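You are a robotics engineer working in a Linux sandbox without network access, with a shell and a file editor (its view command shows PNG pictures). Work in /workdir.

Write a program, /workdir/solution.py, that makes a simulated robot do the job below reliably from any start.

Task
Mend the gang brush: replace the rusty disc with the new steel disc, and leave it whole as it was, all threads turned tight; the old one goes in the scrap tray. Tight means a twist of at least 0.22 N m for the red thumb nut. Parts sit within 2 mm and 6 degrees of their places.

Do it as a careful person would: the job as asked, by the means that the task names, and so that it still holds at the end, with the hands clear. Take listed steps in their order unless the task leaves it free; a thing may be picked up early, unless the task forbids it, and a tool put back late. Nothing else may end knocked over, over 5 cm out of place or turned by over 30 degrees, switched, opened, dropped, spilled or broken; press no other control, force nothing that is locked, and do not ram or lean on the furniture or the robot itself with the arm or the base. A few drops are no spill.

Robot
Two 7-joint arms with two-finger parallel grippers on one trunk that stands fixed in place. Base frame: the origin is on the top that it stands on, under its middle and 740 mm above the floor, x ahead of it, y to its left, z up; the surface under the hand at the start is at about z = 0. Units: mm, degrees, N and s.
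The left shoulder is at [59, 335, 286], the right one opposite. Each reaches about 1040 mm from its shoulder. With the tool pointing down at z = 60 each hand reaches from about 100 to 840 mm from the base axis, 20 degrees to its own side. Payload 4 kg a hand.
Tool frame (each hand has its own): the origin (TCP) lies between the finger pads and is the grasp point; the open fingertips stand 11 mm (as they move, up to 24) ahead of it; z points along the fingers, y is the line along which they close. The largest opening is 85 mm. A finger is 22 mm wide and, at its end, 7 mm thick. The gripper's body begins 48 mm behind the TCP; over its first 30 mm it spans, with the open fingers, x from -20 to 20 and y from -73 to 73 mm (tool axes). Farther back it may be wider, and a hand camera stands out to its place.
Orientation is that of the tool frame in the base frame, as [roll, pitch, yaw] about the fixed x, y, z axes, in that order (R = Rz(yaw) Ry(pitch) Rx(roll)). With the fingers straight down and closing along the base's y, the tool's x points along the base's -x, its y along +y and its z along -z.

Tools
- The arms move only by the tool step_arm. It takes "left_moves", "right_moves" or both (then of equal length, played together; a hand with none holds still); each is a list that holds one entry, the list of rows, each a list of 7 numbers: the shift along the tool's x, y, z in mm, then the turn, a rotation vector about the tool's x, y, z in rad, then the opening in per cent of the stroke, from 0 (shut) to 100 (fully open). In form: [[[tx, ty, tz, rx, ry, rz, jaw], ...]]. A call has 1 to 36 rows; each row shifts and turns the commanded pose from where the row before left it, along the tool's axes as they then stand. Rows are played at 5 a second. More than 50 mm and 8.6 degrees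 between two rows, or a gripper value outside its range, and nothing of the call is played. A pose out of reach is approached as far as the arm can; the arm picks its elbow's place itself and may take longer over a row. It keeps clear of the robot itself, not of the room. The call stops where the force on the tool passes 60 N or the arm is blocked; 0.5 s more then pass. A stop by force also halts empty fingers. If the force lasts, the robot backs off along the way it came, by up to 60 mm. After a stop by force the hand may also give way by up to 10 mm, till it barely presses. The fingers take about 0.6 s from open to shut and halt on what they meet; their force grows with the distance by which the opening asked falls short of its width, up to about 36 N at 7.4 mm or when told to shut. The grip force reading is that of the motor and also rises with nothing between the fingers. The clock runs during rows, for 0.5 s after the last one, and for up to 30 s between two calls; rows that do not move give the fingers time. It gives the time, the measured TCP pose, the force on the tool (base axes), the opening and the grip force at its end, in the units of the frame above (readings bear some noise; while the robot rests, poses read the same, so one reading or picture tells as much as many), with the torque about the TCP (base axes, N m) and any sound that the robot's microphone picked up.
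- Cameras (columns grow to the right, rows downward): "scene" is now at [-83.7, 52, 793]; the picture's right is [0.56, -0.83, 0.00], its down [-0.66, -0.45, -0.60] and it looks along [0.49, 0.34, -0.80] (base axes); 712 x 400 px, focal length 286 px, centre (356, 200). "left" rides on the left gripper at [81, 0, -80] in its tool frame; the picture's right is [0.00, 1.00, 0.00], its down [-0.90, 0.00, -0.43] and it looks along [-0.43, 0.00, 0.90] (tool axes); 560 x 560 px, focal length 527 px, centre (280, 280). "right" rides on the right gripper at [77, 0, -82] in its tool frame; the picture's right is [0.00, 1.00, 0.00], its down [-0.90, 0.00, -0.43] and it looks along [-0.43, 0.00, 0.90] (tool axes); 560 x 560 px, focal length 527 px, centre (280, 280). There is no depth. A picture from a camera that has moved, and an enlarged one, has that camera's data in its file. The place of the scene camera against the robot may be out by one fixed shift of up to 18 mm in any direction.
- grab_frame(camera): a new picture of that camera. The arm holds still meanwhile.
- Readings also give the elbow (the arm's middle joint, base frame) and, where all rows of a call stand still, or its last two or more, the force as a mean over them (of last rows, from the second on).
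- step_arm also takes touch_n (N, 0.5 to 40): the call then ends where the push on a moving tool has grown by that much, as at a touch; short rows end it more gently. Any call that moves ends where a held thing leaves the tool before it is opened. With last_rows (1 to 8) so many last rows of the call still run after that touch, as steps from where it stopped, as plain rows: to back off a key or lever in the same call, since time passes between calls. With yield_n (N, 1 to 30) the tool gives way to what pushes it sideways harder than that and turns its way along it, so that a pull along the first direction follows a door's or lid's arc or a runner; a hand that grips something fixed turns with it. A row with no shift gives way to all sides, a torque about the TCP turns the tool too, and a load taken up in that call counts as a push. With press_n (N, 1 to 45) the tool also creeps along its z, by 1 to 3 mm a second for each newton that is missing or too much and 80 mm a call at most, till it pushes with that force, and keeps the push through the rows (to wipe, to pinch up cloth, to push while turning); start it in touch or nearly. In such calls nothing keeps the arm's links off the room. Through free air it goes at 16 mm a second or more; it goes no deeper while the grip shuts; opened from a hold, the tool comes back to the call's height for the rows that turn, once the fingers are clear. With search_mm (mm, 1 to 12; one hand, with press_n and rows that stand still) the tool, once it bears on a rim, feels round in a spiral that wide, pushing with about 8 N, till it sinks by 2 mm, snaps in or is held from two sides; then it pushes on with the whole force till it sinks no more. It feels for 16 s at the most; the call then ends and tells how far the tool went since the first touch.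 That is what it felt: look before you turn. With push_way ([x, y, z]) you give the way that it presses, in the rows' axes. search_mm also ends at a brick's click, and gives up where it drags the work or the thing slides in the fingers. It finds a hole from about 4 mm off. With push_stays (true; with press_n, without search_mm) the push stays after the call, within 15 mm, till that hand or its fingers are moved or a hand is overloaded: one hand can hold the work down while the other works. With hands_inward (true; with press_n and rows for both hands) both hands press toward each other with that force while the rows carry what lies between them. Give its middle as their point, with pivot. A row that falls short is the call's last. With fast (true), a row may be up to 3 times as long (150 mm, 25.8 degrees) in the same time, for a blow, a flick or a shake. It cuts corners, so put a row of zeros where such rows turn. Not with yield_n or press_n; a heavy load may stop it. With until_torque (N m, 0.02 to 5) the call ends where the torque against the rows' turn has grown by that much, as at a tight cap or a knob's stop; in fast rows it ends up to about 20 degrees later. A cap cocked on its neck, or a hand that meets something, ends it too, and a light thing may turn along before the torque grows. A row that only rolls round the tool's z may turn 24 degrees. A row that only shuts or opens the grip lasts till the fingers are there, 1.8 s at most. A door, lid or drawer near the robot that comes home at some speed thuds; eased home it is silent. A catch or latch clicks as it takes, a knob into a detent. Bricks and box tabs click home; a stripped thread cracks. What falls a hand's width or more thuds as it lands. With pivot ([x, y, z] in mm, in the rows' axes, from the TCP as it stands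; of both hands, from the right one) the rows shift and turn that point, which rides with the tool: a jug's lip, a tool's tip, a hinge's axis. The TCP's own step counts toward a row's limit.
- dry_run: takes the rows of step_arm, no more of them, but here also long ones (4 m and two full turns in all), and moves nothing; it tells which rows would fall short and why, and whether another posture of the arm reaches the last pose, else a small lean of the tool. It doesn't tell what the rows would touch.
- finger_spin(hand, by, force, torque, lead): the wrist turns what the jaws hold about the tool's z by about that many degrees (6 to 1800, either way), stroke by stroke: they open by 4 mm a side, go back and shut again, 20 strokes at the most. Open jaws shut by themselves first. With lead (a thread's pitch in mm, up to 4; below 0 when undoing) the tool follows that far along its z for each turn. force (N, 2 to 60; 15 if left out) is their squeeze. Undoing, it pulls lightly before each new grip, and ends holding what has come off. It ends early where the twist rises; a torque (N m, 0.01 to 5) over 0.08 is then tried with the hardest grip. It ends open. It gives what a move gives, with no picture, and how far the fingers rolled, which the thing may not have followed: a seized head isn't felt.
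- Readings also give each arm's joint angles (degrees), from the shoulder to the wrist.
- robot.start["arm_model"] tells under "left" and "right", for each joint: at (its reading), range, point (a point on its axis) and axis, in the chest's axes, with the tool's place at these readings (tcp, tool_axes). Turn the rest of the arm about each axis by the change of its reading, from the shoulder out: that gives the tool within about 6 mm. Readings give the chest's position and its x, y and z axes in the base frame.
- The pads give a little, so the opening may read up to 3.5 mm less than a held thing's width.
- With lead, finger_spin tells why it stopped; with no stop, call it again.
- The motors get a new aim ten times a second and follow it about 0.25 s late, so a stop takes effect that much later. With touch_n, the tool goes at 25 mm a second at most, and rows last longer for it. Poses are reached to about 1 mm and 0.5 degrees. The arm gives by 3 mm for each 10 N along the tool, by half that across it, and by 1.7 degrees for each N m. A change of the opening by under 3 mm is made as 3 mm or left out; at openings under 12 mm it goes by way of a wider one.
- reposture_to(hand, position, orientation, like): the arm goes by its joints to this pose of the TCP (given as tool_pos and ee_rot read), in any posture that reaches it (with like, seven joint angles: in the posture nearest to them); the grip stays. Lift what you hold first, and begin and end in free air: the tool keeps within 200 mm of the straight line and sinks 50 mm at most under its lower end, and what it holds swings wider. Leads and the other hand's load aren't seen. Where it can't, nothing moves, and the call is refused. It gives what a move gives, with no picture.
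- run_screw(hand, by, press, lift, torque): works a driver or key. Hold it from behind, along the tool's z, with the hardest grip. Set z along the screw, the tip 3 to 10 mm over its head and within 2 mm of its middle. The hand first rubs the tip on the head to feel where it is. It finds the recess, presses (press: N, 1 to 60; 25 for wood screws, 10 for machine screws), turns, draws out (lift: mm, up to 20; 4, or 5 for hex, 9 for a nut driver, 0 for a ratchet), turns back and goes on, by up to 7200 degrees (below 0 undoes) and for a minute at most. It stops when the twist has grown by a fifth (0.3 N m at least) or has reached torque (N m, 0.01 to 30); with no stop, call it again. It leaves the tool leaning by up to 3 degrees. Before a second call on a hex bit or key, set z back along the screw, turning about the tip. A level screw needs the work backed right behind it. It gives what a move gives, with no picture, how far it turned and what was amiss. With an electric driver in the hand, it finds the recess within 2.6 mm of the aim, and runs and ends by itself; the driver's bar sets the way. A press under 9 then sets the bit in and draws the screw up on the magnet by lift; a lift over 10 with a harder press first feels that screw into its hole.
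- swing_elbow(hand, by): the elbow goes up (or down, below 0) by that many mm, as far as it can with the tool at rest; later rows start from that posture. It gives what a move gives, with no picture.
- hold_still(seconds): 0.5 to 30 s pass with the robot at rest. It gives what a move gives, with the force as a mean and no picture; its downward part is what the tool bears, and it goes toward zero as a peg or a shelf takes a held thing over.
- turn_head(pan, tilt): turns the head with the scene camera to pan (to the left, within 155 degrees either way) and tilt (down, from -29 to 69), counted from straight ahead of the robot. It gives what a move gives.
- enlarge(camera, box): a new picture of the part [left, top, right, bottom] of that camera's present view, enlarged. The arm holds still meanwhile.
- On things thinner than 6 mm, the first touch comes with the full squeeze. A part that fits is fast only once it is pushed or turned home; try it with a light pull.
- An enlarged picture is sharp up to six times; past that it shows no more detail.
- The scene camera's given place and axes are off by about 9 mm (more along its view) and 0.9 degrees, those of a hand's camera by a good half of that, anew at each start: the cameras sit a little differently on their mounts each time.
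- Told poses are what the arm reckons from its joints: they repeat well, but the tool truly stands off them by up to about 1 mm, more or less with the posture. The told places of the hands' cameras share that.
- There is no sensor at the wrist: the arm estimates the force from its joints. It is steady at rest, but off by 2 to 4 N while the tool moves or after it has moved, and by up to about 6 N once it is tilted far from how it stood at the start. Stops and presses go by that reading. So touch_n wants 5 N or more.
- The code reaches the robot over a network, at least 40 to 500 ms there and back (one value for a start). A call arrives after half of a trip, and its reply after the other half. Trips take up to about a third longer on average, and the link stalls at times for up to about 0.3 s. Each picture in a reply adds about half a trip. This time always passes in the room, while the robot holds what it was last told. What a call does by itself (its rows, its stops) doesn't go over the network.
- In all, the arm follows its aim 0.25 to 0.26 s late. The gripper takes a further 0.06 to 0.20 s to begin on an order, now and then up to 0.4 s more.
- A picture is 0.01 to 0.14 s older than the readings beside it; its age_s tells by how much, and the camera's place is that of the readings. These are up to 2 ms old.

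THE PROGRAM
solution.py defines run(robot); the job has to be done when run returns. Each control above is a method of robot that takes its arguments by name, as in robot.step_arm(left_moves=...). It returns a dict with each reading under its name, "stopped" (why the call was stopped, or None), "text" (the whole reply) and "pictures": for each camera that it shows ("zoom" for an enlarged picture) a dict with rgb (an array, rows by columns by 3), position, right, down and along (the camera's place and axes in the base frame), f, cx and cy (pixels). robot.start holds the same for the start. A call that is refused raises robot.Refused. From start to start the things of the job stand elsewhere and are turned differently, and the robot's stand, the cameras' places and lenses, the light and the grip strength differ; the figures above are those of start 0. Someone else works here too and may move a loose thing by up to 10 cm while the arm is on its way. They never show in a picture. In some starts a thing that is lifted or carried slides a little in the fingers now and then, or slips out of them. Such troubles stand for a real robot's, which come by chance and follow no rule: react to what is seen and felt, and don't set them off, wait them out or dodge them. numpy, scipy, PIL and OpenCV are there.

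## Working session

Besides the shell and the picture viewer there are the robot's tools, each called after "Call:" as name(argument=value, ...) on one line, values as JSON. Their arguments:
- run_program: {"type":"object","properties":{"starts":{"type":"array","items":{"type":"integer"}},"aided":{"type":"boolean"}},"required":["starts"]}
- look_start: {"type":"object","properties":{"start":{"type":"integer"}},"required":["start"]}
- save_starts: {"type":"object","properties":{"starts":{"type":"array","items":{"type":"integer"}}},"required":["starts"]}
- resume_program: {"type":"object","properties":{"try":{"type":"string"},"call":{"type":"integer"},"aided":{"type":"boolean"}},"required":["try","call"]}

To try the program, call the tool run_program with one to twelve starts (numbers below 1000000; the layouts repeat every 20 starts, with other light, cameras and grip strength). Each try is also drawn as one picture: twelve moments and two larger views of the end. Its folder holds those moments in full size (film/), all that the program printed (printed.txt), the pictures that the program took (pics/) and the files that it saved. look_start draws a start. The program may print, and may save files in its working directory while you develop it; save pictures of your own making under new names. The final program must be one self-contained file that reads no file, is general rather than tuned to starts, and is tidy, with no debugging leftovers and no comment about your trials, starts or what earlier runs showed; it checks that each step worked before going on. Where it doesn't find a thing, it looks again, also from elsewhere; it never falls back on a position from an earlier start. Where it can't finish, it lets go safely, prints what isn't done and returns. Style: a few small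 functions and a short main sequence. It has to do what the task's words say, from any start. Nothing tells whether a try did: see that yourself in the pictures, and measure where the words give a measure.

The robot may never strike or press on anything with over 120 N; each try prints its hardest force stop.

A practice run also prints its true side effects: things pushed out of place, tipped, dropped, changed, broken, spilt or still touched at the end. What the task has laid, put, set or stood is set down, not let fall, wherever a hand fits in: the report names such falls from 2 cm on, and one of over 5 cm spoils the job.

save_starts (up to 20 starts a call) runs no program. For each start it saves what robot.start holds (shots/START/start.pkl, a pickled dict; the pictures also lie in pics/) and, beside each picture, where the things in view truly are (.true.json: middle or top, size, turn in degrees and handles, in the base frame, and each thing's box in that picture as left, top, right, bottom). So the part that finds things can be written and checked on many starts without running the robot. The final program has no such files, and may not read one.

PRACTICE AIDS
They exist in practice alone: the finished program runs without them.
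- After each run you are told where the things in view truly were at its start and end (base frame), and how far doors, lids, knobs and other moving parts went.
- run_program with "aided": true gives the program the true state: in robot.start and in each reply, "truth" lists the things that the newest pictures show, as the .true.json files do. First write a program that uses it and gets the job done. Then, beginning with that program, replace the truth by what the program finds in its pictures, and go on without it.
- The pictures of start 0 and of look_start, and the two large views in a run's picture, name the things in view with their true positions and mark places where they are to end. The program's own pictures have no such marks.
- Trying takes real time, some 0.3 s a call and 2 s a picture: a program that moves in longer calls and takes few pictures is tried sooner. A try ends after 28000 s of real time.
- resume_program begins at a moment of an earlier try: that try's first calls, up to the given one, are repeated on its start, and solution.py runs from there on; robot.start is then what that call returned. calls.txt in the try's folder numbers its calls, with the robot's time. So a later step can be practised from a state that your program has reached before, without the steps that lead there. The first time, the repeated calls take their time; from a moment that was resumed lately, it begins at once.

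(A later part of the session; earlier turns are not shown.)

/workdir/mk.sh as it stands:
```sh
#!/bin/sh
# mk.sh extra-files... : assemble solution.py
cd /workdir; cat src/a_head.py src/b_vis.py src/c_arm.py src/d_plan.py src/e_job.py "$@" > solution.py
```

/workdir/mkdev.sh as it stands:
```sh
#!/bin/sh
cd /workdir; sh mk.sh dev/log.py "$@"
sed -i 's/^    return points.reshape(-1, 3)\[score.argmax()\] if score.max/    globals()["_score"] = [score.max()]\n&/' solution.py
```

```bash
cd /workdir && cat src/c_arm.py src/d_plan.py
```

```text
# ---------------------------------------------------------------- the arms

class Arm:
    """One arm: its kinematics and its plain moves."""

    def __init__(self, robot, hand):
        self.robot, self.hand, self.reply = robot, hand, robot.start
        model, chest = robot.start['arm_model'][hand], np.array(robot.start['chest position'])
        self.zero, self.range, self.axis = (np.array(model[key]) for key in ('at', 'range', 'axis'))
        self.point, self.tcp, self.axes = model['point'] + chest, model['tcp'] + chest, np.transpose(model['tool_axes'])
        self.opening, self.aim = 85, self.pose()
        self.mount = calibrate(robot.start['pictures'][hand], *self.aim, self.read('opening'))
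        self.station = None    # how it takes hold on the spindle
        self.spindle = None    # where it sees the spindle from there

    def read(self, name):
        return np.array(self.reply[f'{self.hand}_{name}'])

    def pose(self):
        return self.read('tool_pos'), Rotation.from_euler('xyz', self.read('ee_rot'), degrees=True).as_matrix()

    def holds(self, part):
        return -5 < self.read('opening') - part.shape.width < 4

    def view(self):
        picture = self.robot.grab_frame(camera=self.hand)['pictures'][self.hand]
        if self.mount is None and self.opening:
            self.mount = calibrate(picture, *self.pose(), self.read('opening'))
        return View(picture, self.mount)

    def forward(self, postures):
        """Places of the seven joints and the TCP, and the tool's axes."""
        axes, shift, places = np.eye(3), np.zeros(3), []
        for i, point in enumerate(self.point):
            places.append(axes @ point + shift)
            turn = np.multiply.outer(postures[..., i] - self.zero[i], self.axis[i])
            axes = axes @ Rotation.from_rotvec(turn, degrees=True).as_matrix()
            shift = places[-1] - axes @ point
        return np.stack(np.broadcast_arrays(*places, axes @ self.tcp + shift), -2), axes @ self.axes

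    def postures(self, tcp, axes, flip):
        """Joint angles that reach these poses with the elbow up; flip (1 or -1) picks the wrist's side."""
        straight, rest = self.forward(np.zeros(7))
        upper, fore, hand = np.diff(straight[1::2, 2])
        x, y, z = (tcp - hand * axes[..., 2] - level(straight[0], straight[1, 2])).T
        bend = np.arccos(np.clip((x * x + y * y + z * z - upper ** 2 - fore ** 2) / (2 * upper * fore), -1, 1))
        tilt = np.arctan2(np.hypot(x, y), z) - np.arctan2(fore * np.sin(bend), upper + fore * np.cos(bend))
        swing, way = np.arctan2(y, x), self.axis[0, 2]
        forearm = Rotation.from_euler('ZY', np.column_stack([swing, tilt + bend]))
        wrist = (forearm.inv() * Rotation.from_matrix(axes @ rest.T)).as_euler('ZYZ')
        wrist = (wrist + (flip < 0) * np.array([np.pi, 0, np.pi])) * [-way, flip, -way]
        return (np.degrees(np.column_stack([swing * way, tilt, 0 * x, bend, wrist])) + 180) % 360 - 180

    def clearance(self, postures, balls, blocks):
        """Least distance between the blocks and the forearm, wrist and hand."""
        places, axes = self.forward(postures)
        hand = places[:, 7:] + balls[:, :3] @ axes.transpose(0, 2, 1)
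        forearm = np.linspace(places[:, 3], places[:, 5], 6, axis=1)
        return np.minimum((gap(hand, blocks) - balls[:, 3]).min(1), gap(forearm, blocks).min(1) - 55)

    def call(self, tool, **args):
        try:
            self.reply = getattr(self.robot, tool)(**args)
        except self.robot.Refused as why:
            raise Setback(f'{tool} was refused: {why}') from None
        if self.reply['stopped']:
            self.aim = self.pose()
        return self.reply['stopped']

    def slide(self, goal, axes=None, stride=40, **guard):
        """Move the TCP along a straight line; tells whether something stopped it."""
        start, before = self.aim
        axes = before if axes is None else axes
        turn = Rotation.from_matrix(before.T @ axes).as_rotvec()
        n = min(int(max(norm(goal - start) / stride, norm(turn) / .14)) + 1, 36)
        steps = (goal - start) / n @ (before @ Rotation.from_rotvec(np.outer(range(n), turn / n)).as_matrix())
        rows = [[*step.tolist(), *(turn / n).tolist(), self.opening / .85] for step in steps]
        if self.call('step_arm', **{f'{self.hand}_moves': [rows]}, **guard):
            return True
        if norm(self.pose()[0] - goal) > 10:
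            self.aim = self.pose()
            raise Setback(f'the {self.hand} hand fell short')
        self.aim = goal, axes
        return False

    def rise(self, z, **guard):
        return self.slide(level(self.aim[0], z), **guard)

    def grip(self, opening):
        self.opening = opening
        self.slide(self.aim[0])

    def swing(self, posture, most=70):
        """Go by the joints, in hops short enough to keep to the straight line between the postures."""
        start = self.read('joint angles')
        for hop in np.linspace(start, posture, int(abs(posture - start).max() / most) + 2)[1:]:
            places, axes = self.forward(hop)
            try:
                stopped = self.call('reposture_to', hand=self.hand, position=places[7].tolist(), like=hop.tolist(),
                                    orientation=Rotation.from_matrix(axes).as_euler('xyz', degrees=True).tolist())
            except Setback:
                if most < 15:
                    raise
                return self.swing(posture, most / 2)
            if stopped:
                raise Setback(stopped)
            self.aim = places[7], axes


# ---------------------------------------------------------------- planning

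class Bench:
    """What is known of the work place, and the choice of ways through it."""

    def __init__(self, robot):
        self.robot = robot
        self.arms = [Arm(robot, 'right'), Arm(robot, 'left')]    # the one at work comes first
        self.parts, self.leaflet = [], []
        self.top = self.spots = None                             # points of the bench top: all, and those with room round them
        self.brush = self.plate_yaw = self.tray = self.tray_yaw = None
        self.current, self.failed = None, []                     # the plan in use, and those that led to a setback
        self.gauge = None                                        # a slanting look at the tight nut: its plan and what it saw

    def map(self, view):
        """Lay out the bench from the scene camera; gives the likeliest place of a loose disc."""
        step = 4
        points = sheet(np.array([250, 250, 0]), 600, step)
        tint, seen = view.tints(points), view.sees(points)
        tint -= np.median(tint[seen & (abs(norm(points, axis=2) - 140) < 40)], 0)
        wood = ndimage.binary_opening(seen & (abs(tint) < .08).all(2), iterations=2)
        wood &= largest(ndimage.binary_dilation(wood, iterations=10))
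        top = hull(wood)
        pale = ndimage.binary_fill_holes(top & ~wood & (abs(tint[..., 0] + .12) < .12))
        leaflet = largest(ndimage.binary_opening(pale, iterations=12))
        leaflet = pale & ndimage.binary_dilation(leaflet, iterations=40, mask=pale)
        nut = points[lone_patch(tint[..., 0] > .3, top & ~leaflet, 44 / step)]
        self.brush = level(nut + (view.at - nut) * TIP / view.at[2], 0)
        self.tray, self.tray_yaw, _ = find_tray(view, self.brush, 400)
        self.leaflet = leaflet_blocks(points[leaflet], self.brush)
        room = step * ndimage.distance_transform_edt(wood)
        self.top, self.spots = (points[::5, ::5][mask[::5, ::5]] for mask in (top, room > 50))
        return points[lone_patch(~wood, top & ~leaflet & (gap(points, TRUNK) > 50), DISC.width / step)]

    def blocks(self, arm, target=None):
        """The obstacles for an arm; whatever stands at the target is the work itself, not an obstacle."""
        things = [block(part.at, part.at[2] + part.shape.height, part.shape.width / 2)
                  for part in self.parts if part.place in ('bench', 'tray')]
        if self.brush is not None:
            things.append(block(self.brush, 140, DISC.width / 2))
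        things = [thing for thing in things if target is None or norm(thing[:2] - target[:2]) > 10]
        things += [block(other.point[0], 340 if other is arm else 700, 50) for other in self.arms]
        if self.plate_yaw is not None:
            things.append(block(self.brush, 8, half=PLATE, yaw=self.plate_yaw))
        if self.tray is not None:
            for side in range(4):
                yaw, (out, along) = self.tray_yaw + 90 * side, np.roll(TRAY, side)
                things.append(block(self.tray + (out - 2) * direction(yaw), 30, 2, (0, along - 2), yaw))
        return things + self.leaflet + TRUNK + WALLS

    def plan(self, arm, shape, at, lean=LEAN, sweep=0, back=0):
        """The best way to come straight down on a part (or short of it by back) and roll there by sweep, or None."""
        share, roll = np.transpose([(1, 0), (.7, 0), (.4, 0), (.15, 0), (0, 0), (0, sweep / 3), (0, sweep / 1.5), (0, sweep)])
        headings = np.arange(0, 360, 10)
        stages = (headings[:, None] + roll).ravel()
        tcp = at + grip_offset(shape, stages, lean) - back * direction(stages)
        tcp[:, 2] += np.resize(share, len(tcp)) * (HOVER - tcp[:, 2])
        blocks, plans = self.blocks(arm, at), []
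        for flip in (1, -1):
            postures = arm.postures(tcp, tool_axes(stages, lean), flip)
            clear = arm.clearance(postures, hand_balls(shape.width + PLAY), blocks).reshape(len(headings), -1).min(1)
            for heading, room, way in zip(headings, clear, postures.reshape(len(headings), -1, 7)):
                slack = min((way - arm.range[:, 0]).min(), (arm.range[:, 1] - way).min(), way[:, 3].min() - 15)
                whirl = abs(np.diff(way, axis=0)).max()
                if room > 1 and slack > 1 and whirl < 60:
                    travel = abs(way[0] - arm.read('joint angles')).max()
                    failures = sum(bad.arm is arm and abs(bad.posture - way[0]).max() < 30 for bad in self.failed)
                    bend = 35 if at[2] > TIP else min(abs(way[:, 5]).min(), 35)
                    merit = min(room, 20) + min(slack, 10) + bend / 1.5 + abs(sweep) / 3 - travel / 7 - 12 * failures
                    plans.append(Plan(merit, arm, heading, lean, way[0]))
        return self.best(plans)

    def best(self, plans):
        """The best of the plans there are; a change of arms counts against one."""
        return max(filter(None, plans), key=lambda plan: plan.merit - 15 * (plan.arm is not self.arms[0]), default=None)

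    def plan_for(self, arm, place, part=None):
        """How this arm would take hold of a part, or let go of it, on the spindle, in the tray or where it lies."""
        if place == 'spindle':
            arm.station = arm.station or self.plan(arm, DISC, level(self.brush, SEATS[0]))
            return arm.station
        return self.plan(arm, part.shape, part.at if place == part.place else self.tray)

    def spin_plan(self, way):
        """How to take the nut from above, with room to roll it down (1) or up (-1)."""
        return self.best(self.plan(arm, NUT, level(self.brush, SEATS[-1]), 0, -sweep * way)
                         for arm in self.arms for sweep in (60, 120, 180))

    def parking(self, arm, part, lean, goal):
        """A free spot where this arm can leave a part, and whence an arm can take it on to the goal."""
        takers = [other for other in self.arms if self.plan_for(other, 'tray' if goal == 'tray' else 'spindle', part)]
        others = [block(other.at, 20, other.shape.width / 2) for other in self.parts if other.place == 'bench']
        others += [block(self.tray, 30, half=TRAY, yaw=self.tray_yaw), block(self.brush, 8, max(PLATE) - 15)]
        free = [spot for spot in self.spots if gap(spot, others) > part.shape.width / 2 + 35]
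        choices = []
        for spot in sorted(free, key=lambda spot: norm(spot - self.brush)):
            plan = self.plan(arm, part.shape, spot, lean)
            onward = plan and self.best(self.plan(other, part.shape, spot) for other in takers)
            if onward:
                merit = plan.merit + onward.merit - 15 * (onward.arm is not arm)
                choices.append((merit - norm(spot - self.brush) / 8, plan, spot))
            if len(choices) == 25:
                break
        return max(choices, key=lambda choice: choice[0])[1:] if choices else (None, None)

    def route(self, arm, end):
        """Stops on a short way to a posture that keeps clear of things: straight, over the top, or round."""
        start, blocks = arm.read('joint angles'), self.blocks(arm)
        balls = np.vstack([hand_balls(85), (0, 0, 0, DISC.width / 2)])
        at_ends = min(arm.clearance(np.array([start, end]), balls, blocks).min(), 20)
        detours = np.random.default_rng(0).normal((0, -10, 0, 0, 0, 0, 0), (15, 10, 0, 20, 20, 20, 20), (150, 2, 7))
        detours[:5] = np.outer((0, -6, -12, -24, -40), np.eye(7)[1])[:, None]
        choices = []
        for detour in detours:
            stops = np.clip([start, start + detour[0], end + detour[1], end], *(arm.range + [1, -1]).T)
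            path = np.linspace(stops[:-1], stops[1:], 20, axis=1).reshape(-1, 7)
            tcp = arm.forward(path)[0][:, 7]
            room = min(arm.clearance(path, balls, blocks).min(), tcp[:, 2].min() - 120, at_ends)
            if not detour.any() and room > at_ends - 4:
                return [end]
            length = norm(np.diff(tcp, axis=0), axis=1).sum()
            if room > min(at_ends - 3, 2):
                choices.append((room - length / 40 - abs(detour).max() / 10, stops[1:] if detour.any() else [end]))
        if not choices:
            raise Setback(f'no clear way for the {arm.hand} arm')
        return max(choices, key=lambda choice: choice[0])[1]

    def travel(self, plan):
        """Swing an arm to where its plan begins, once the other has made room; gives that arm."""
        if plan is None:
            raise Setback('no arm gets there')
        if plan.arm is not self.arms[0]:
            self.rest()
            self.arms.reverse()
        self.current = plan
        for stop in self.route(plan.arm, plan.posture):
            plan.arm.swing(stop)
        return plan.arm

    def rest(self):
        arm = self.arms[0]
        self.travel(Plan(0, arm, None, None, np.array(REST[arm.hand])))
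```

```bash
cd /workdir && cat src/e_job.py; cat dev/log.py; cat dev/show.sh
```

```text
# ---------------------------------------------------------------- looking

def look_at(bench, target, back, arms=None):
    """A picture of a place from above, taken from that far back, or None if no arm gets there."""
    plan = bench.best(bench.plan(arm, DISC, level(target, HOVER - 25), back=back) for arm in arms or bench.arms)
    try:
        return bench.travel(plan).view()
    except Setback:
        return None


def sight(bench, view, part, reach):
    """Tells whether the view shows the part within reach of where it should be, and notes its place."""
    others = [other.at for other in bench.parts if other is not part and other.place in ('bench', 'tray')]
    top = view and find(view, part.shape, part.colour, part.at + part.shape.height * UP, reach, others)
    if top is not None:
        part.at = level(top, part.at[2])
    return top is not None


def search(bench, part):
    """Sweep the bench with a hand camera, from where the part should be outward, till two views agree on it."""
    near = part.at
    for back in (100, 30):
        unseen = bench.top[norm(bench.top - near, axis=1) < 450]
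        while len(unseen):
            part.at = level(unseen[norm(unseen - near, axis=1).argmin()], near[2])
            unseen = unseen[norm((unseen - part.at)[:, :2], axis=1) > 100]
            if sight(bench, look_at(bench, part.at, back), part, 170) and sight(bench, look_at(bench, part.at, 0), part, 10):
                return
    raise Setback(f'the {part.name} is nowhere to be seen')


def inspect_tray(bench, arms=None):
    """Measure the tray with a hand camera, from elsewhere if not all of it shows."""
    for back in (130, 100, 160, 70):
        view = look_at(bench, bench.tray, back, arms)
        if view:
            bench.tray, bench.tray_yaw, half = find_tray(view, bench.tray, 200)
            if abs(half - TRAY).max() < 6:
                return
    raise Setback('no view shows the whole tray')


def note_resting_place(bench, part):
    inside = gap(part.at, [block(bench.tray, 99, half=TRAY, yaw=bench.tray_yaw)]) < -10
    part.place, part.at = ('tray', level(part.at, bench.tray[2])) if inside else ('bench', level(part.at, 0))


def find_again(bench, part):
    """Look for a lost part on the spindle, then on the bench."""
    bench.arms[0].grip(DISC.width + PLAY)
    near, part.at = part.at, level(bench.brush, PERCH if part.shape == NUT else part.seat)
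    if part.seat and sight(bench, look_at(bench, bench.brush, 0), part, 3):
        part.place = 'spindle'
        return
    part.at = level(near, 0)
    search(bench, part)
    note_resting_place(bench, part)


def identify(bench, seat):
    """The part that lies on top of the stack, at this height."""
    shape, colours = (SPACER, ['grey']) if SEATS.index(seat) % 2 else (DISC, ['grey', 'brass', 'rusty'])
    for back in (0, 10, 20):
        view = look_at(bench, bench.brush, back)
        for colour in colours:
            part = Part(f"{colour} {'disc' if shape == DISC else 'spacer'}", shape, colour, seat, at=level(bench.brush, seat))
            if sight(bench, view, part, 4):
                bench.parts.append(part)
                return part
    raise Setback(f'the part at height {seat} is not as expected')


def overview(bench):
    """Swing both arms out of the scene camera's way and map the bench; gives that camera's view."""
    for arm in bench.arms:
        arm.rise(max(arm.aim[0][2], 340))
    for arm in bench.arms[::-1]:
        arm.swing(np.array(REST[arm.hand]))
    for pan, tilt in ((50, 58), (25, 52), (75, 62)):
        bench.robot.turn_head(pan=pan, tilt=tilt)
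        scene = View(bench.robot.grab_frame(camera='scene')['pictures']['scene'])
        with suppress(Setback):
            bench.map(scene)
            return scene
    raise Setback('the scene camera does not show the work')


def survey(bench):
    """Find the nut, the tray and the new disc; the nut's place also sets the scene camera's map right."""
    scene = overview(bench)
    if (plan := bench.spin_plan(-1)) and plan.arm is not bench.arms[0]:
        bench.arms.reverse()
    nut = Part('nut', NUT, 'red', SEATS[-1], at=level(bench.brush, SEATS[-1]))
    search(bench, nut)
    scene.at += level(nut.at - bench.brush, 0)
    new = Part('new disc', DISC, 'grey', None, 'bench', bench.map(scene))
    bench.brush = level(nut.at, 0)
    bench.plate_yaw = find_plate_yaw(bench.arms[0].view(), bench.brush)
    if sight(bench, look_at(bench, bench.brush, 100), nut, 10):
        bench.gauge = bench.current, nut.at
    inspect_tray(bench)
    search(bench, new)
    bench.parts += [nut, new]
    return nut, new


def sits_low(bench, nut):
    """Tells whether the same slanting look as at first shows the nut at the same height."""
    if bench.gauge is None:
        return nut.at[2] < nut.seat + 2
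    plan, first = bench.gauge
    top = find(bench.travel(plan).view(), NUT, nut.colour, first + NUT.height * UP, 10)
    return top is not None and norm((top - first)[:2]) < 1.5


# ---------------------------------------------------------------- handling

def take(bench, part, plan):
    """Come down on a part, steering by two looks on the way, and lift it."""
    arm = bench.travel(plan)
    offset, axes = grip_offset(part.shape, plan.heading, LEAN), tool_axes(plan.heading, LEAN)
    arm.grip(part.shape.width + PLAY)
    planned = part.at
    for height, reach in ((HOVER, 130), (part.at[2] + offset[2] + 45, 15)):
        arm.slide(level(part.at + offset, height), axes)
        if not sight(bench, arm.view(), part, 4 if part.place == 'spindle' else reach):
            part.place = 'lost'
            raise Moved('it is not where it was')
        if norm(part.at - planned) > 6:
            raise Moved('it has moved')
    arm.slide(level(part.at + offset, height))
    if arm.slide(part.at + offset, stride=5, touch_n=9) and arm.aim[0][2] > part.at[2] + offset[2] + 3:
        raise Setback('something is in the way of the hand')
    arm.grip(0)
    lift(arm, part)


def lift(arm, part):
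    part.place = 'hand'
    if not arm.holds(part) or arm.rise(HOVER, stride=15) or not arm.holds(part):
        raise Setback('the fingers do not hold it')


def lower(arm, part, offset, at, touch_n, early):
    """Feel the held part down to its place, let go and rise; it may touch that much early."""
    goal = at + offset
    touched = arm.slide(goal - 12 * UP, stride=3.5, touch_n=touch_n)
    if not arm.holds(part) or not touched or arm.aim[0][2] > goal[2] + early:
        raise Setback('it did not come down on its place')
    arm.grip(part.shape.width + PLAY)
    part.place, part.at = 'lost', at
    arm.rise(HOVER)


def set_down(bench, part, plan, spot):
    arm = bench.travel(plan)
    offset = grip_offset(part.shape, plan.heading, plan.lean)
    arm.slide(level(spot + offset, spot[2] + offset[2] + 40), tool_axes(plan.heading, plan.lean))
    lower(arm, part, offset, spot, touch_n=7, early=10)
    if not sight(bench, arm.view(), part, 25):
        raise Setback('it is not where it was put')
    note_resting_place(bench, part)


def park(bench, part, goal):
    plan, spot = bench.parking(bench.arms[0], part, bench.current.lean, goal)
    if plan:
        bench.spots = bench.spots[norm(bench.spots - spot, axis=1) > 30]
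    set_down(bench, part, plan, spot)


def scrap(bench, part):
    inspect_tray(bench, bench.arms[:1])
    set_down(bench, part, bench.plan_for(bench.arms[0], 'tray', part), bench.tray)


def measure_spindle(bench, arm):
    """See the spindle's tip from where parts will be lined up with it, so that the camera's errors cancel."""
    heading = bench.travel(arm.station).station.heading
    arm.grip(DISC.width + PLAY)
    arm.slide(level(bench.brush, TIP + 6) + grip_offset(DISC, heading, LEAN), tool_axes(heading, LEAN))
    arm.spindle = find(arm.view(), SPINDLE, None, level(bench.brush, TIP), 4)
    arm.rise(HOVER)
    if arm.spindle is None:
        raise Setback('the spindle does not show')


def thread_on(bench, part):
    """Line the held part's hole up with the spindle by eye and slide it down."""
    arm = bench.travel(bench.arms[0].station)
    offset = grip_offset(part.shape, arm.station.heading, LEAN)
    arm.slide(level(arm.spindle, TIP + 20) + offset, tool_axes(arm.station.heading, LEAN))
    if arm.rise(TIP + 6 + offset[2], stride=5, touch_n=9):
        raise Setback('it hangs too low in the fingers')
    for _ in range(6):
        top = find(arm.view(), part.shape, part.colour, arm.pose()[0] - offset + part.shape.height * UP, 12)
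        if top is None:
            raise Setback('it does not lie level in the fingers')
        error = level(arm.spindle - top, 0)
        if norm(error) < .45:
            break
        arm.slide(arm.aim[0] + error)
    seat = level(arm.spindle, PERCH if part.shape == NUT else part.seat)
    lower(arm, part, level(arm.aim[0] - seat, offset[2]), seat, touch_n=11, early=4)
    if not sight(bench, arm.view(), part, 4):
        raise Setback('it is not on the spindle')
    part.place = 'spindle'


def spin(bench, nut, way):
    """Take the nut from above and give it some turns down (1) or up (-1); tells whether it was tight already."""
    arm = bench.travel(bench.spin_plan(way))
    arm.grip(NUT.width + PLAY)
    goal = level(bench.brush, nut.at[2]) + grip_offset(NUT, 0, 0)
    arm.slide(level(goal, HOVER), tool_axes(bench.current.heading, 0))
    if arm.slide(goal, stride=5, touch_n=9):
        raise Setback('something is in the way of the hand')
    stopped = arm.call('finger_spin', hand=arm.hand, by=900 * way, lead=PITCH * way, **{'torque': TWIST} if way > 0 else {})
    arm.aim, rolled = arm.pose(), arm.reply.get('fingers rolled', 0)
    if arm.read('opening') < NUT.width - 5:
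        nut.place = 'lost'
        raise Setback('the fingers did not meet it')
    bench.brush = level(arm.aim[0], 0)
    nut.at = level(bench.brush, np.clip(nut.at[2] - PITCH * rolled / 360, nut.seat, PERCH))
    if way < 0 and arm.holds(nut):
        arm.opening = 0
        lift(arm, nut)
    else:
        arm.rise(HOVER)
    return 'twist' in (stopped or '') and abs(rolled) < 20


# ---------------------------------------------------------------- the job

def carry(bench, part, goal):
    """Take a part up, and on to the tray or the spindle if the same arm gets there."""
    picks = [bench.plan_for(arm, part.place, part) for arm in bench.arms]
    direct = goal != 'bench' and bench.best(pick for pick in picks if pick and bench.plan_for(pick.arm, goal, part))
    if not direct:
        return take(bench, part, bench.best(picks))
    if goal == 'spindle' and direct.arm.spindle is None:
        return measure_spindle(bench, direct.arm)
    take(bench, part, direct)
    (scrap if goal == 'tray' else thread_on)(bench, part)


def regroup(bench, part, why):
    """After a setback, get the hand clear and take stock."""
    print(f'{part.name}: {why}')
    arm = bench.arms[0]
    if part.place == 'hand' and not arm.holds(part):
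        part.place, part.at = 'lost', level(arm.pose()[0], 0)
        arm.grip(part.shape.width + PLAY)
    elif not isinstance(why, Moved):
        bench.failed.append(bench.current)
        if bench.current is arm.station:
            arm.station = arm.spindle = None
    arm.rise(max(arm.aim[0][2], HOVER))


def shift(bench, part, goal):
    """Bring a part to the bench, the tray or the spindle, from wherever it gets to on the way."""
    for _ in range(24):
        if part.place == goal:
            return
        try:
            if part.place == 'lost':
                find_again(bench, part)
            elif part.place == 'hand':
                park(bench, part, goal)
            elif part.place == 'spindle' and part.shape == NUT:
                spin(bench, part, -1)
            else:
                carry(bench, part, goal)
        except Setback as why:
            regroup(bench, part, why)
    raise Setback(f'the {part.name} did not get to the {goal}')


def run_down(bench, nut):
    """Turn the nut down till a fresh grip finds it tight; tells whether it then sits on the stack."""
    for _ in range(14):
        try:
            if spin(bench, nut, 1):
                return sits_low(bench, nut)
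        except Setback as why:
            regroup(bench, nut, why)
            shift(bench, nut, 'spindle')
    return False


def fasten(bench, nut):
    """Put the nut on and tighten it; one that binds high up is taken off and started anew."""
    for again in range(3):
        if again:
            shift(bench, nut, 'bench')
        shift(bench, nut, 'spindle')
        if run_down(bench, nut):
            return
    raise Setback('the nut did not come tight on the stack')


def unstack(bench):
    """Lay the parts aside down to the rusty disc; gives that, and the others from the lowest up."""
    aside = []
    for seat in SEATS[-2::-1]:
        part = identify(bench, seat)
        if part.colour == 'rusty':
            return part, aside
        shift(bench, part, 'bench')
        aside.insert(0, part)
    raise Setback('no disc looks rusty')


def withdraw(bench):
    """Lay down whatever is still held and take the arm away."""
    for part in bench.parts:
        if part.place == 'hand':
            shift(bench, part, 'bench')
    bench.rest()


def run(robot):
    bench = Bench(robot)
    try:
        nut, new = survey(bench)
        shift(bench, nut, 'bench')
        rusty, aside = unstack(bench)
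        shift(bench, rusty, 'tray')
        new.seat = rusty.seat
        for part in [new] + aside:
            shift(bench, part, 'spindle')
        fasten(bench, nut)
        print('The brush is mended.')
    except Setback as why:
        print(f'Not done: {why}.', *(f'{part.name}: {part.place};' for part in bench.parts))
    try:
        withdraw(bench)
    except Setback as why:
        print(f'The arm is not back at rest: {why}.')


# ======== development harness
import time as _time, traceback as _tb, sys as _sys
_run, _find = run, find
_log = open('log.txt', 'w', buffering=1)
np.set_printoptions(precision=1, suppress=True, linewidth=200)
def _say(*a): print(*a, file=_log)
def find(view, shape, colour, near, reach, others=()):
    r = _find(view, shape, colour, near, reach, others)
    _say('      find', shape.width, colour, near, reach, '->', r if r is None else (r - near)[:2], '%.2f' % _score[0]); return r
class _Robot:
    def __init__(s, r): s.r = r; s.start = r.start; s.Refused = r.Refused; s.n = 0; s.t0 = _time.time(); s.known = {}
    def __getattr__(s, name):
        def f(**k):
            s.n += 1
            fr = _sys._getframe(1); who = []
            while fr and fr.f_code.co_name != 'run': who.append(fr.f_code.co_name); fr = fr.f_back
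            who = [w for w in who if w not in ('call', 'slide', 'view', 'shift', 'carry', 'swing')][::-1]
            try: r = getattr(s.r, name)(**k)
            except s.Refused as e: _say(s.n, name, 'REFUSED', e, np.array(k.get('position')), np.array(k.get('like'))); raise
            h = k.get('hand') or k.get('camera') or ('left' if 'left_moves' in k else 'right')
            if name == 'grab_frame':
                t = [(x['name'][:8], *[round(c) for c in x['centre']], x.get('tilt')) for x in r.get('truth') or [] if 'centre' in x and any(w in x['name'] for w in ('disc', 'nut', 'spacer', 'tray'))]
                _say(s.n, 'pic', h, '>'.join(who), *[x for x in t if s.known.get(x) is None]); s.known.update({x: 1 for x in t})
            elif h in ('left', 'right') and 'time_s' in r:
                g = lambda n: np.array(r[f'{h}_{n}'])
                _say(s.n, r['time_s'], '(%d)' % (_time.time() - s.t0), name[:4], h[0], '>'.join(who), g('tool_pos'), 'F', g('wrist_force'), 'o', g('opening'),
                     'q', g('joint angles').round().astype(int), *(['rolled', r.get('fingers rolled'), r.get('strokes')] if name == 'finger_spin' else []),
                     *(['STOP', r['stopped'].replace('the force on the tool changed by as much as was asked', 'touch').split('; the commanded')[0]] if r['stopped'] else []),
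                     *['!!' + l for l in r['text'].split('\n') if l.strip() and not l.startswith(('left_', 'right_', 'chest', 'head', 'time_s', 'stopped', 'hardest', 'stops so', 'fingers rolled', 'strokes', 'taken')) and 'f, cx' not in l and 'joints allow' not in l])
            return r
        return f
_print = print
def print(*a, **k):
    _print(*a, **k)
    if 'file' not in k: _print('#####', *a, file=_log)
def run(robot):
    try: _run(_Robot(robot))
    except Exception: _say(_tb.format_exc()); _print(_tb.format_exc()[-600:])
#!/bin/sh
# show.sh run before after : context of each setback
sed 's/ !!\(right\|left\) joints allow.*\]//; s/the force on the tool changed.*/touch/' /workdir/runs/$1/log.txt | grep -B$2 -A$3 '^#####' | cut -c1-200
```

```bash
cd /workdir && sh mkdev.sh && python -c "import solution" && rm -f log.txt; ls runs | tail -3; nproc
```

```text
017_start15
017_start2
018_start1
2
```

Call:
run_program(starts=[0,1,2,5,6,12], aided=true)

```text
start 0: the program ran to its end; ended at 1053 s after 348 calls; force stops 0; side effects: none; picture: runs/019_start0/film.png
truly, at the start (base frame, mm): steel disc middle [185.0, 386.0, 6.0], turned -80.0 degrees; brass disc middle [255.0, 354.0, 82.0], turned -135.0 degrees; steel disc middle [255.0, 354.0, 106.0], turned -135.0 degrees; red thumb nut middle [255.0, 354.0, 122.0], turned -135.0 degrees; rusty disc middle [255.0, 354.0, 58.0], turned -135.0 degrees; scrap top [361.0, 530.0, 4.0], turned -135.0 degrees; scrap tray middle [361.0, 530.0, 15.0], turned -135.0 degrees; leaflet middle [366.0, 200.0, 133.0], turned -126.0 degrees; seal carton middle [544.0, 714.0, 10.0], turned -51.0 degrees; brass impeller middle [629.0, 629.0, 9.0], turned -135.0 degrees; brown mailer right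 inner wall middle [649.0, 773.0, 2.0], turned to 0.0 degrees (shut 90.0, open 0.0); brown mailer right wall top middle [673.0, 798.0, 2.0], turned to 0.0 degrees (shut 90.0, open 0.0)
truly, at the end (base frame, mm): steel disc middle [254.0, 354.0, 58.0], turned -81.0 degrees; brass disc middle [254.0, 354.0, 82.0], turned -137.0 degrees; steel disc middle [254.0, 353.0, 106.0], turned -137.0 degrees; red thumb nut middle [255.0, 354.0, 122.0], turned -6.0 degrees; rusty disc middle [361.0, 530.0, 10.0], turned -95.0 degrees; scrap top [361.0, 530.0, 4.0], turned -135.0 degrees
truly, parts that move: brown mailer right inner wall turns from 90 (shut) to 0 (open) degrees: 0 at the start, 0 to 0 on the way, 0 at the end; brown mailer right wall top turns from 90 (shut) to 0 (open) degrees: 0 at the start, 0 to 0 on the way, 0 at the end; brown mailer right back ear turns from 90 (shut) to 0 (open) degrees: 0 at the start, 0 to 0 on the way, 0 at the end; brown mailer right outer wall turns from 90 (shut) to 0 (open) degrees: -0 at the start, -0 to -0 on the way, -0 at the end; brown mailer right lid wing turns from 90 (shut) to 0 (open) degrees: 0 at the start, 0 to 0 on the way, 0 at the end; brown mailer right front ear turns from 90 (shut) to 0 (open) degrees: -0 at the start, -0 to -0 on the way, -0 at the end
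rusty disc: it is not where it was
The brush is mended.

start 1: the program ran to its end; ended at 978 s after 346 calls; force stops 0; side effects: none; picture: runs/019_start1/film.png
truly, at the start (base frame, mm): steel disc middle [138.0, 165.0, 6.0], turned 139.0 degrees; brass disc middle [184.0, 283.0, 82.0], turned -135.0 degrees; steel disc middle [184.0, 283.0, 106.0], turned -135.0 degrees; red thumb nut middle [184.0, 283.0, 122.0], turned -135.0 degrees; rusty disc middle [184.0, 283.0, 58.0], turned -135.0 degrees; scrap top [290.0, 460.0, 4.0], turned -135.0 degrees; leaflet middle [389.0, 60.0, 133.0], turned -119.0 degrees; scrap tray middle [290.0, 460.0, 15.0], turned -135.0 degrees; brass impeller middle [559.0, 559.0, 9.0], turned -135.0 degrees; seal carton middle [474.0, 643.0, 10.0], turned -51.0 degrees
truly, at the end (base frame, mm): steel disc middle [184.0, 283.0, 58.0], turned 129.0 degrees; brass disc middle [184.0, 283.0, 82.0], turned -136.0 degrees; steel disc middle [184.0, 283.0, 106.0], turned -136.0 degrees; red thumb nut middle [184.0, 283.0, 122.0], turned -70.0 degrees; rusty disc middle [287.0, 462.0, 10.0], turned -146.0 degrees; scrap top [290.0, 460.0, 4.0], turned -135.0 degrees
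truly, parts that move: brown mailer right inner wall turns from 90 (shut) to 0 (open) degrees: 0 at the start, 0 to 0 on the way, 0 at the end; brown mailer right wall top turns from 90 (shut) to 0 (open) degrees: 0 at the start, 0 to 0 on the way, 0 at the end; brown mailer right outer wall turns from 90 (shut) to 0 (open) degrees: -0 at the start, -0 to -0 on the way, -0 at the end
The brush is mended.

start 2: the program ran to its end; ended at 952 s after 345 calls; force stops 0; side effects: none; picture: runs/019_start2/film.png
truly, at the start (base frame, mm): steel disc middle [187.0, 400.0, 6.0], turned 102.0 degrees; brass disc middle [325.0, 424.0, 82.0], turned -135.0 degrees; steel disc middle [325.0, 424.0, 106.0], turned -135.0 degrees; red thumb nut middle [325.0, 424.0, 122.0], turned -135.0 degrees; rusty disc middle [325.0, 424.0, 58.0], turned -135.0 degrees; scrap top [431.0, 601.0, 4.0], turned -135.0 degrees; leaflet middle [587.0, 259.0, 133.0], turned -119.0 degrees; scrap tray middle [431.0, 601.0, 15.0], turned -135.0 degrees
truly, at the end (base frame, mm): steel disc middle [325.0, 424.0, 58.0], turned -58.0 degrees; brass disc middle [326.0, 424.0, 82.0], turned -135.0 degrees; steel disc middle [325.0, 425.0, 106.0], turned -135.0 degrees; red thumb nut middle [325.0, 424.0, 122.0], turned -115.0 degrees; rusty disc middle [431.0, 601.0, 10.0], turned -105.0 degrees; scrap top [431.0, 601.0, 4.0], turned -135.0 degrees
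truly, parts that move: brown mailer right inner wall turns from 90 (shut) to 0 (open) degrees: 0 at the start, 0 to 0 on the way, 0 at the end; brown mailer right outer wall turns from 90 (shut) to 0 (open) degrees: -0 at the start, -0 to -0 on the way, -0 at the end
The brush is mended.

start 5: the program ran to its end; ended at 1094 s after 365 calls; force stops 0; side effects: none; picture: runs/019_start5/film.png
truly, at the start (base frame, mm): steel disc middle [14.0, 186.0, 6.0], turned -57.0 degrees; brass disc middle [113.0, 212.0, 82.0], turned -135.0 degrees; steel disc middle [113.0, 212.0, 106.0], turned -135.0 degrees; red thumb nut middle [113.0, 212.0, 122.0], turned -135.0 degrees; rusty disc middle [113.0, 212.0, 58.0], turned -135.0 degrees; scrap top [219.0, 389.0, 4.0], turned -135.0 degrees; leaflet middle [337.0, -5.0, 133.0], turned -136.0 degrees; seal carton middle [403.0, 573.0, 10.0], turned -51.0 degrees; brass impeller middle [488.0, 488.0, 9.0], turned -135.0 degrees; brown mailer right inner wall middle [508.0, 632.0, 2.0], turned to 0.0 degrees (shut 90.0, open 0.0)
truly, at the end (base frame, mm): steel disc middle [113.0, 212.0, 58.0], turned -48.0 degrees; brass disc middle [113.0, 212.0, 82.0], turned -114.0 degrees; steel disc middle [113.0, 212.0, 106.0], turned -135.0 degrees; red thumb nut middle [113.0, 212.0, 122.0], turned 179.0 degrees; rusty disc middle [217.0, 392.0, 10.0], turned -135.0 degrees; scrap top [219.0, 389.0, 4.0], turned -135.0 degrees
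truly, parts that move: brown mailer right inner wall turns from 90 (shut) to 0 (open) degrees: 0 at the start, 0 to 0 on the way, 0 at the end; brown mailer right wall top turns from 90 (shut) to 0 (open) degrees: 0 at the start, 0 to 0 on the way, 0 at the end; brown mailer right outer wall turns from 90 (shut) to 0 (open) degrees: -0 at the start, -0 to -0 on the way, -0 at the end
brass disc: it is not where it was
The brush is mended.

start 6: the program ran to its end; ended at 1123 s after 402 calls; force stops 0; side effects: none; picture: runs/019_start6/film.png
truly, at the start (base frame, mm): steel disc middle [102.0, 227.0, 6.0], turned -14.0 degrees; brass disc middle [184.0, 283.0, 82.0], turned -135.0 degrees; steel disc middle [184.0, 283.0, 106.0], turned -135.0 degrees; red thumb nut middle [184.0, 283.0, 122.0], turned -135.0 degrees; rusty disc middle [184.0, 283.0, 58.0], turned -135.0 degrees; scrap top [290.0, 460.0, 4.0], turned -135.0 degrees; scrap tray middle [290.0, 460.0, 15.0], turned -135.0 degrees; leaflet middle [385.0, 161.0, 133.0], turned -152.0 degrees; seal carton middle [474.0, 643.0, 10.0], turned -51.0 degrees; brass impeller middle [559.0, 559.0, 9.0], turned -135.0 degrees; brown mailer right inner wall middle [578.0, 703.0, 2.0], turned to 0.0 degrees (shut 90.0, open 0.0); brown mailer right wall top middle [603.0, 727.0, 2.0], turned to 0.0 degrees (shut 90.0, open 0.0)
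truly, at the end (base frame, mm): steel disc middle [184.0, 283.0, 58.0], turned 66.0 degrees; brass disc middle [184.0, 283.0, 82.0], turned -136.0 degrees; steel disc middle [184.0, 283.0, 106.0], turned -130.0 degrees; red thumb nut middle [184.0, 283.0, 122.0], turned 175.0 degrees; rusty disc middle [290.0, 462.0, 10.0], turned 175.0 degrees; scrap top [290.0, 460.0, 4.0], turned -135.0 degrees
truly, parts that move: brown mailer right inner wall turns from 90 (shut) to 0 (open) degrees: 0 at the start, 0 to 0 on the way, 0 at the end; brown mailer right wall top turns from 90 (shut) to 0 (open) degrees: 0 at the start, 0 to 0 on the way, 0 at the end; brown mailer right outer wall turns from 90 (shut) to 0 (open) degrees: -0 at the start, -0 to -0 on the way, -0 at the end; brown mailer right back ear turns from 90 (shut) to 0 (open) degrees: 0 at the start, 0 to 0 on the way, 0 at the end; brown mailer right front ear turns from 90 (shut) to 0 (open) degrees: -0 at the start, -0 to -0 on the way, -0 at the end
grey disc: the fingers do not hold it
The brush is mended.

start 12: the program ran to its end; ended at 935 s after 352 calls; force stops 0; side effects: none; picture: runs/019_start12/film.png
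truly, at the start (base frame, mm): steel disc middle [206.0, 368.0, 6.0], turned -86.0 degrees; brass disc middle [396.0, 495.0, 82.0], turned -135.0 degrees; steel disc middle [396.0, 495.0, 106.0], turned -135.0 degrees; red thumb nut middle [396.0, 495.0, 122.0], turned -135.0 degrees; rusty disc middle [396.0, 495.0, 58.0], turned -135.0 degrees; scrap top [502.0, 672.0, 4.0], turned -135.0 degrees; leaflet middle [520.0, 228.0, 133.0], turned -125.0 degrees; scrap tray middle [502.0, 672.0, 15.0], turned -135.0 degrees
truly, at the end (base frame, mm): steel disc middle [396.0, 495.0, 58.0], turned 124.0 degrees; brass disc middle [396.0, 495.0, 82.0], turned -134.0 degrees; steel disc middle [396.0, 495.0, 106.0], turned -114.0 degrees; red thumb nut middle [396.0, 495.0, 122.0], turned -91.0 degrees; rusty disc middle [502.0, 672.0, 10.0], turned -135.0 degrees; scrap top [502.0, 672.0, 4.0], turned -135.0 degrees
truly, parts that move: brown mailer right inner wall turns from 90 (shut) to 0 (open) degrees: 0 at the start, 0 to 0 on the way, 0 at the end; brown mailer right outer wall turns from 90 (shut) to 0 (open) degrees: -0 at the start, -0 to -0 on the way, -0 at the end
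grey disc: it is not where it was
The brush is mended.
```

```bash
cd /workdir; for s in 0 1 2 5 6 12; do echo == $s; grep -E "fing|#####" runs/019_start$s/log.txt | cut -c1-330; done
```

```text
== 0
38 169.4 (187) fing l spin [254.7 353.5 145.8] F [ 0.1 -0.3 -1.3] o 48.8 q [  -4    0    4  142    0   36 -152] rolled -880.0 6
45 254.9 (262) fing l spin [254.7 353.8 148.5] F [ 0.2  2.8 -2. ] o 50.4 q [  -3    1    5  142    0   38 -151] rolled -820.0 6
52 322.4 (324) fing l spin [254.4 353.6 155.7] F [-0.3  1.1 -3.2] o 34.1 q [  -5   -1    3  141    0   40 -153] rolled -640.0 5 STOP it has come off its thread and is still held
##### rusty disc: it is not where it was
320 875.9 (915) fing l fasten>run_down>spin [254.3 353.7 145.7] F [ 1.2  1.6 -0.2] o 50.8 q [ -7   1   1 142   0  37 138] rolled 900.0 6
327 951.2 (978) fing l fasten>run_down>spin [254.6 353.6 143.5] F [ 0.3  0.2 -1.4] o 50.8 q [-10   2  -3 142   0  37 147] rolled 820.0 6
334 1008.0 (1044) fing l fasten>run_down>spin [254.4 353.3 141.4] F [-0.8  0.6 -1.7] o 49.9 q [ -8   2  -2 142   1  36  86] rolled 432.0 5 STOP the twist at the wrist rose to the torque asked for
340 1029.9 (1067) fing l fasten>run_down>spin [254.3 353.7 141.3] F [-2.4  2.7 -1. ] o 49.9 q [-12   2  -4 142   0  36  60] rolled 1.0 2 STOP the twist at the wrist rose to the torque asked for
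##### The brush is mended.
== 1
35 144.7 (176) fing r spin [183.7 283.  144.8] F [-0.9  0.5 -0.2] o 50.8 q [ 71  52 -18  57  14  72  -6] rolled -580.0 7
42 228.1 (265) fing r spin [183.7 282.9 146.5] F [0.6 0.2 0.6] o 48.7 q [ 71  52 -17  56  14  73  -6] rolled -580.0 7
49 311.3 (342) fing r spin [183.7 283.6 148.2] F [ 0.3 -1.1  0.8] o 50.8 q [ 71  52 -18  57  14  72  -6] rolled -580.0 7
56 378.4 (402) fing r spin [183.8 282.3 154.5] F [ 0.8  0.4 -0.4] o 33.5 q [ 71  52 -18  56  15  74  -7] rolled -460.0 6 STOP it has come off its thread and is still held
318 808.8 (929) fing r fasten>run_down>spin [183.7 283.1 147.3] F [-0.3 -0.6  0.3] o 50.8 q [  88   51   22   58  -18   74 -148] rolled 900.0 6
325 884.5 (996) fing r fasten>run_down>spin [183.9 283.3 144.7] F [-0.4  1.2  0.4] o 50.5 q [  89   52   25   58  -21   74 -167] rolled 860.0 6
332 940.5 (1059) fing r fasten>run_down>spin [183.3 282.4 141.9] F [-1.6  0.7  0.1] o 49.9 q [ 77  51  -4  58   3  71 -42] rolled 409.0 5 STOP the twist at the wrist rose to the torque asked for
338 958.7 (1083) fing r fasten>run_down>spin [183.3 282.8 141.5] F [-0.8  0.4  1.3] o 49.9 q [ 79  51   0  58   0  72 -43] rolled 1.0 2 STOP the twist at the wrist rose to the torque asked for
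##### The brush is mended.
== 2
31 135.7 (167) fing l spin [325.4 424.  145.2] F [ 0.5  0.7 -1.6] o 49.3 q [  43   35   91  132  -43   57 -175] rolled -850.0 5
42 224.5 (252) fing l spin [325.5 424.3 147.6] F [ 0.5 -0.4 -2.9] o 50.4 q [  39   57  109  131  -54   81 -175] rolled -840.0 5
53 296.1 (322) fing l spin [325.4 424.1 156.1] F [ 0.7  0.6 -2.2] o 33.6 q [  38   62  114  130  -54   88 -172] rolled -660.0 4 STOP it has come off its thread and is still held
314 770.1 (850) fing l fasten>run_down>spin [325.5 424.2 146.8] F [ 0.3  0.9 -3.2] o 50.4 q [-35  12 -18 128   6  40  63] rolled 900.0 6
322 851.9 (932) fing l fasten>run_down>spin [325.7 424.2 143. ] F [-0.8  0.  -2.9] o 50.4 q [-52  16 -39 128  16  41  82] rolled 900.0 6
330 901.8 (984) fing l fasten>run_down>spin [325.2 424.8 141.6] F [ 0.2  0.7 -1.9] o 49.9 q [-46  14 -31 129  12  39  46] rolled 374.0 4 STOP the twist at the wrist rose to the torque asked for
337 929.3 (1011) fing l fasten>run_down>spin [325.8 425.1 141.6] F [ 0.6  0.3 -2.4] o 49.9 q [-24  12  -5 130   2  38 -60] rolled 15.0 2 STOP the twist at the wrist rose to the torque asked for
##### The brush is mended.
== 5
32 138.2 (179) fing r spin [113.2 211.4 144.6] F [-0.4  1.1 -0.9] o 50.8 q [ 72  42 -22  78  16  63 -36] rolled -620.0 7
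39 225.2 (269) fing r spin [113.  211.4 147.9] F [ 0.8  1.4 -0.6] o 50.8 q [ 73  42 -20  79  15  62 -36] rolled -600.0 7
46 311.4 (348) fing r spin [113.  211.2 148.7] F [ 0.7  1.7 -0.6] o 50.8 q [ 72  42 -21  79  15  62 -36] rolled -600.0 7
53 370.7 (410) fing r spin [113.2 212.1 155.6] F [ 0.4  0.  -0.9] o 33.6 q [ 72  42 -23  77  16  64 -37] rolled -420.0 5 STOP it has come off its thread and is still held
##### brass disc: it is not where it was
314 776.7 (913) fing r fasten>run_down>spin [113.  211.3 148. ] F [0.9 1.8 0.7] o 49.3 q [  99   41   26   80  -19   64 -160] rolled 610.0 7
321 848.2 (972) fing r fasten>run_down>spin [113.3 211.5 146.3] F [ 0.7  0.9 -0.8] o 50.8 q [  98   41   26   80  -20   63 -159] rolled 610.0 7
328 919.6 (1038) fing r fasten>run_down>spin [113.3 211.7 143.1] F [1.6 2.4 0.8] o 50.8 q [  99   42   26   80  -20   62 -159] rolled 610.0 7
335 977.9 (1111) fing r fasten>run_down>spin [113.4 211.8 141.2] F [0.7 1.3 0.9] o 49.3 q [ 80  41  -8  79   6  60 -40] rolled 344.0 6 STOP the twist at the wrist rose to the torque asked for
341 1009.2 (1149) fing r fasten>run_down>spin [111.9 211.5 141.8] F [0.7 0.7 0.9] o 50.0 q [ 87  40   5  80  -3  60 -68] rolled 141.0 4 STOP the twist at the wrist rose to the torque asked for
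347 1042.1 (1195) fing r fasten>run_down>spin [113.  211.6 141.6] F [1.  1.1 0.4] o 50.0 q [ 86  40   4  80  -3  60 -68] rolled 141.0 4 STOP the twist at the wrist rose to the torque asked for
353 1062.1 (1221) fing r fasten>run_down>spin [113.  211.7 141.5] F [1.2 1.3 0.3] o 50.0 q [ 87  40   6  80  -5  60 -68] rolled 21.0 2 STOP the twist at the wrist rose to the torque asked for
359 1081.0 (1245) fing r fasten>run_down>spin [113.9 212.3 141.1] F [0.8 0.5 0.9] o 49.7 q [ 84  40  -1  79   1  60 -45] rolled 1.0 2 STOP the twist at the wrist rose to the torque asked for
##### The brush is mended.
== 6
38 150.3 (170) fing r spin [184.8 283.1 145.2] F [-0.8 -0.8 -0.9] o 50.4 q [ 71  52 -18  56  14  73  -6] rolled -580.0 7
45 233.6 (258) fing r spin [184.2 282.3 147.1] F [-1.5 -1.3 -0.7] o 48.7 q [ 71  52 -17  57  14  73  -6] rolled -580.0 7
52 316.6 (335) fing r spin [184.7 283.6 150.4] F [-0.8 -1.4 -1. ] o 50.7 q [ 71  52 -18  56  14  73  -6] rolled -580.0 7
59 383.8 (392) fing r spin [184.3 282.  156.2] F [-1.3 -1.8 -1.3] o 33.6 q [ 71  51 -18  56  14  74  -7] rolled -460.0 6 STOP it has come off its thread and is still held
##### grey disc: the fingers do not hold it
374 955.2 (1015) fing r fasten>run_down>spin [184.2 283.6 146.6] F [-1.6 -0.4 -2. ] o 48.7 q [  88   51   22   58  -19   74 -148] rolled 900.0 6
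381 1030.6 (1092) fing r fasten>run_down>spin [184.4 282.9 142.6] F [-1.1  0.4 -1.4] o 48.7 q [  89   52   25   59  -21   73 -167] rolled 860.0 6
388 1085.7 (1152) fing r fasten>run_down>spin [184.2 283.3 141. ] F [-1.4 -0.1 -1.8] o 50.1 q [ 77  52  -4  57   4  72 -39] rolled 410.0 5 STOP the twist at the wrist rose to the torque asked for
394 1103.8 (1173) fing r fasten>run_down>spin [184.7 283.1 141.8] F [-1.  -0.1 -2. ] o 50.1 q [ 78  51  -1  57   1  72 -39] rolled 1.0 2 STOP the twist at the wrist rose to the torque asked for
##### The brush is mended.
== 12
32 142.6 (170) fing l spin [396.1 495.1 146.2] F [ 0.  -2.5 -0.4] o 50.7 q [  23   39   76  116  -45   62 -176] rolled -900.0 6
41 236.0 (259) fing l spin [395.8 494.9 148.6] F [ 1.1 -3.9  2.4] o 50.4 q [  24   39   77  116  -45   62 -175] rolled -900.0 6
50 295.0 (323) fing l spin [396.1 494.  156. ] F [ 1.  -1.9  1.7] o 33.5 q [  26   43   84  115  -47   68 -172] rolled -540.0 4 STOP it has come off its thread and is still held
##### grey disc: it is not where it was
323 762.9 (865) fing l fasten>run_down>spin [396.5 495.  147.6] F [ 0.6 -2.5  0.7] o 50.4 q [-44  24 -24 112  13  47  64] rolled 900.0 6
329 835.5 (931) fing l fasten>run_down>spin [396.6 494.7 142.3] F [-0.8 -3.   3. ] o 50.7 q [-70  38 -65 113  43  57 174] rolled 900.0 6
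338 893.1 (994) fing l fasten>run_down>spin [396.4 494.9 142.1] F [-0.7 -1.1  3. ] o 49.9 q [-49  25 -31 113  18  47  54] rolled 373.0 5 STOP the twist at the wrist rose to the torque asked for
346 916.0 (1017) fing l fasten>run_down>spin [396.4 494.8 141.6] F [ 1.5 -1.4  1.9] o 50.7 q [-29  22  -3 114   2  44  40] rolled 8.0 2 STOP the twist at the wrist rose to the torque asked for
##### The brush is mended.
```

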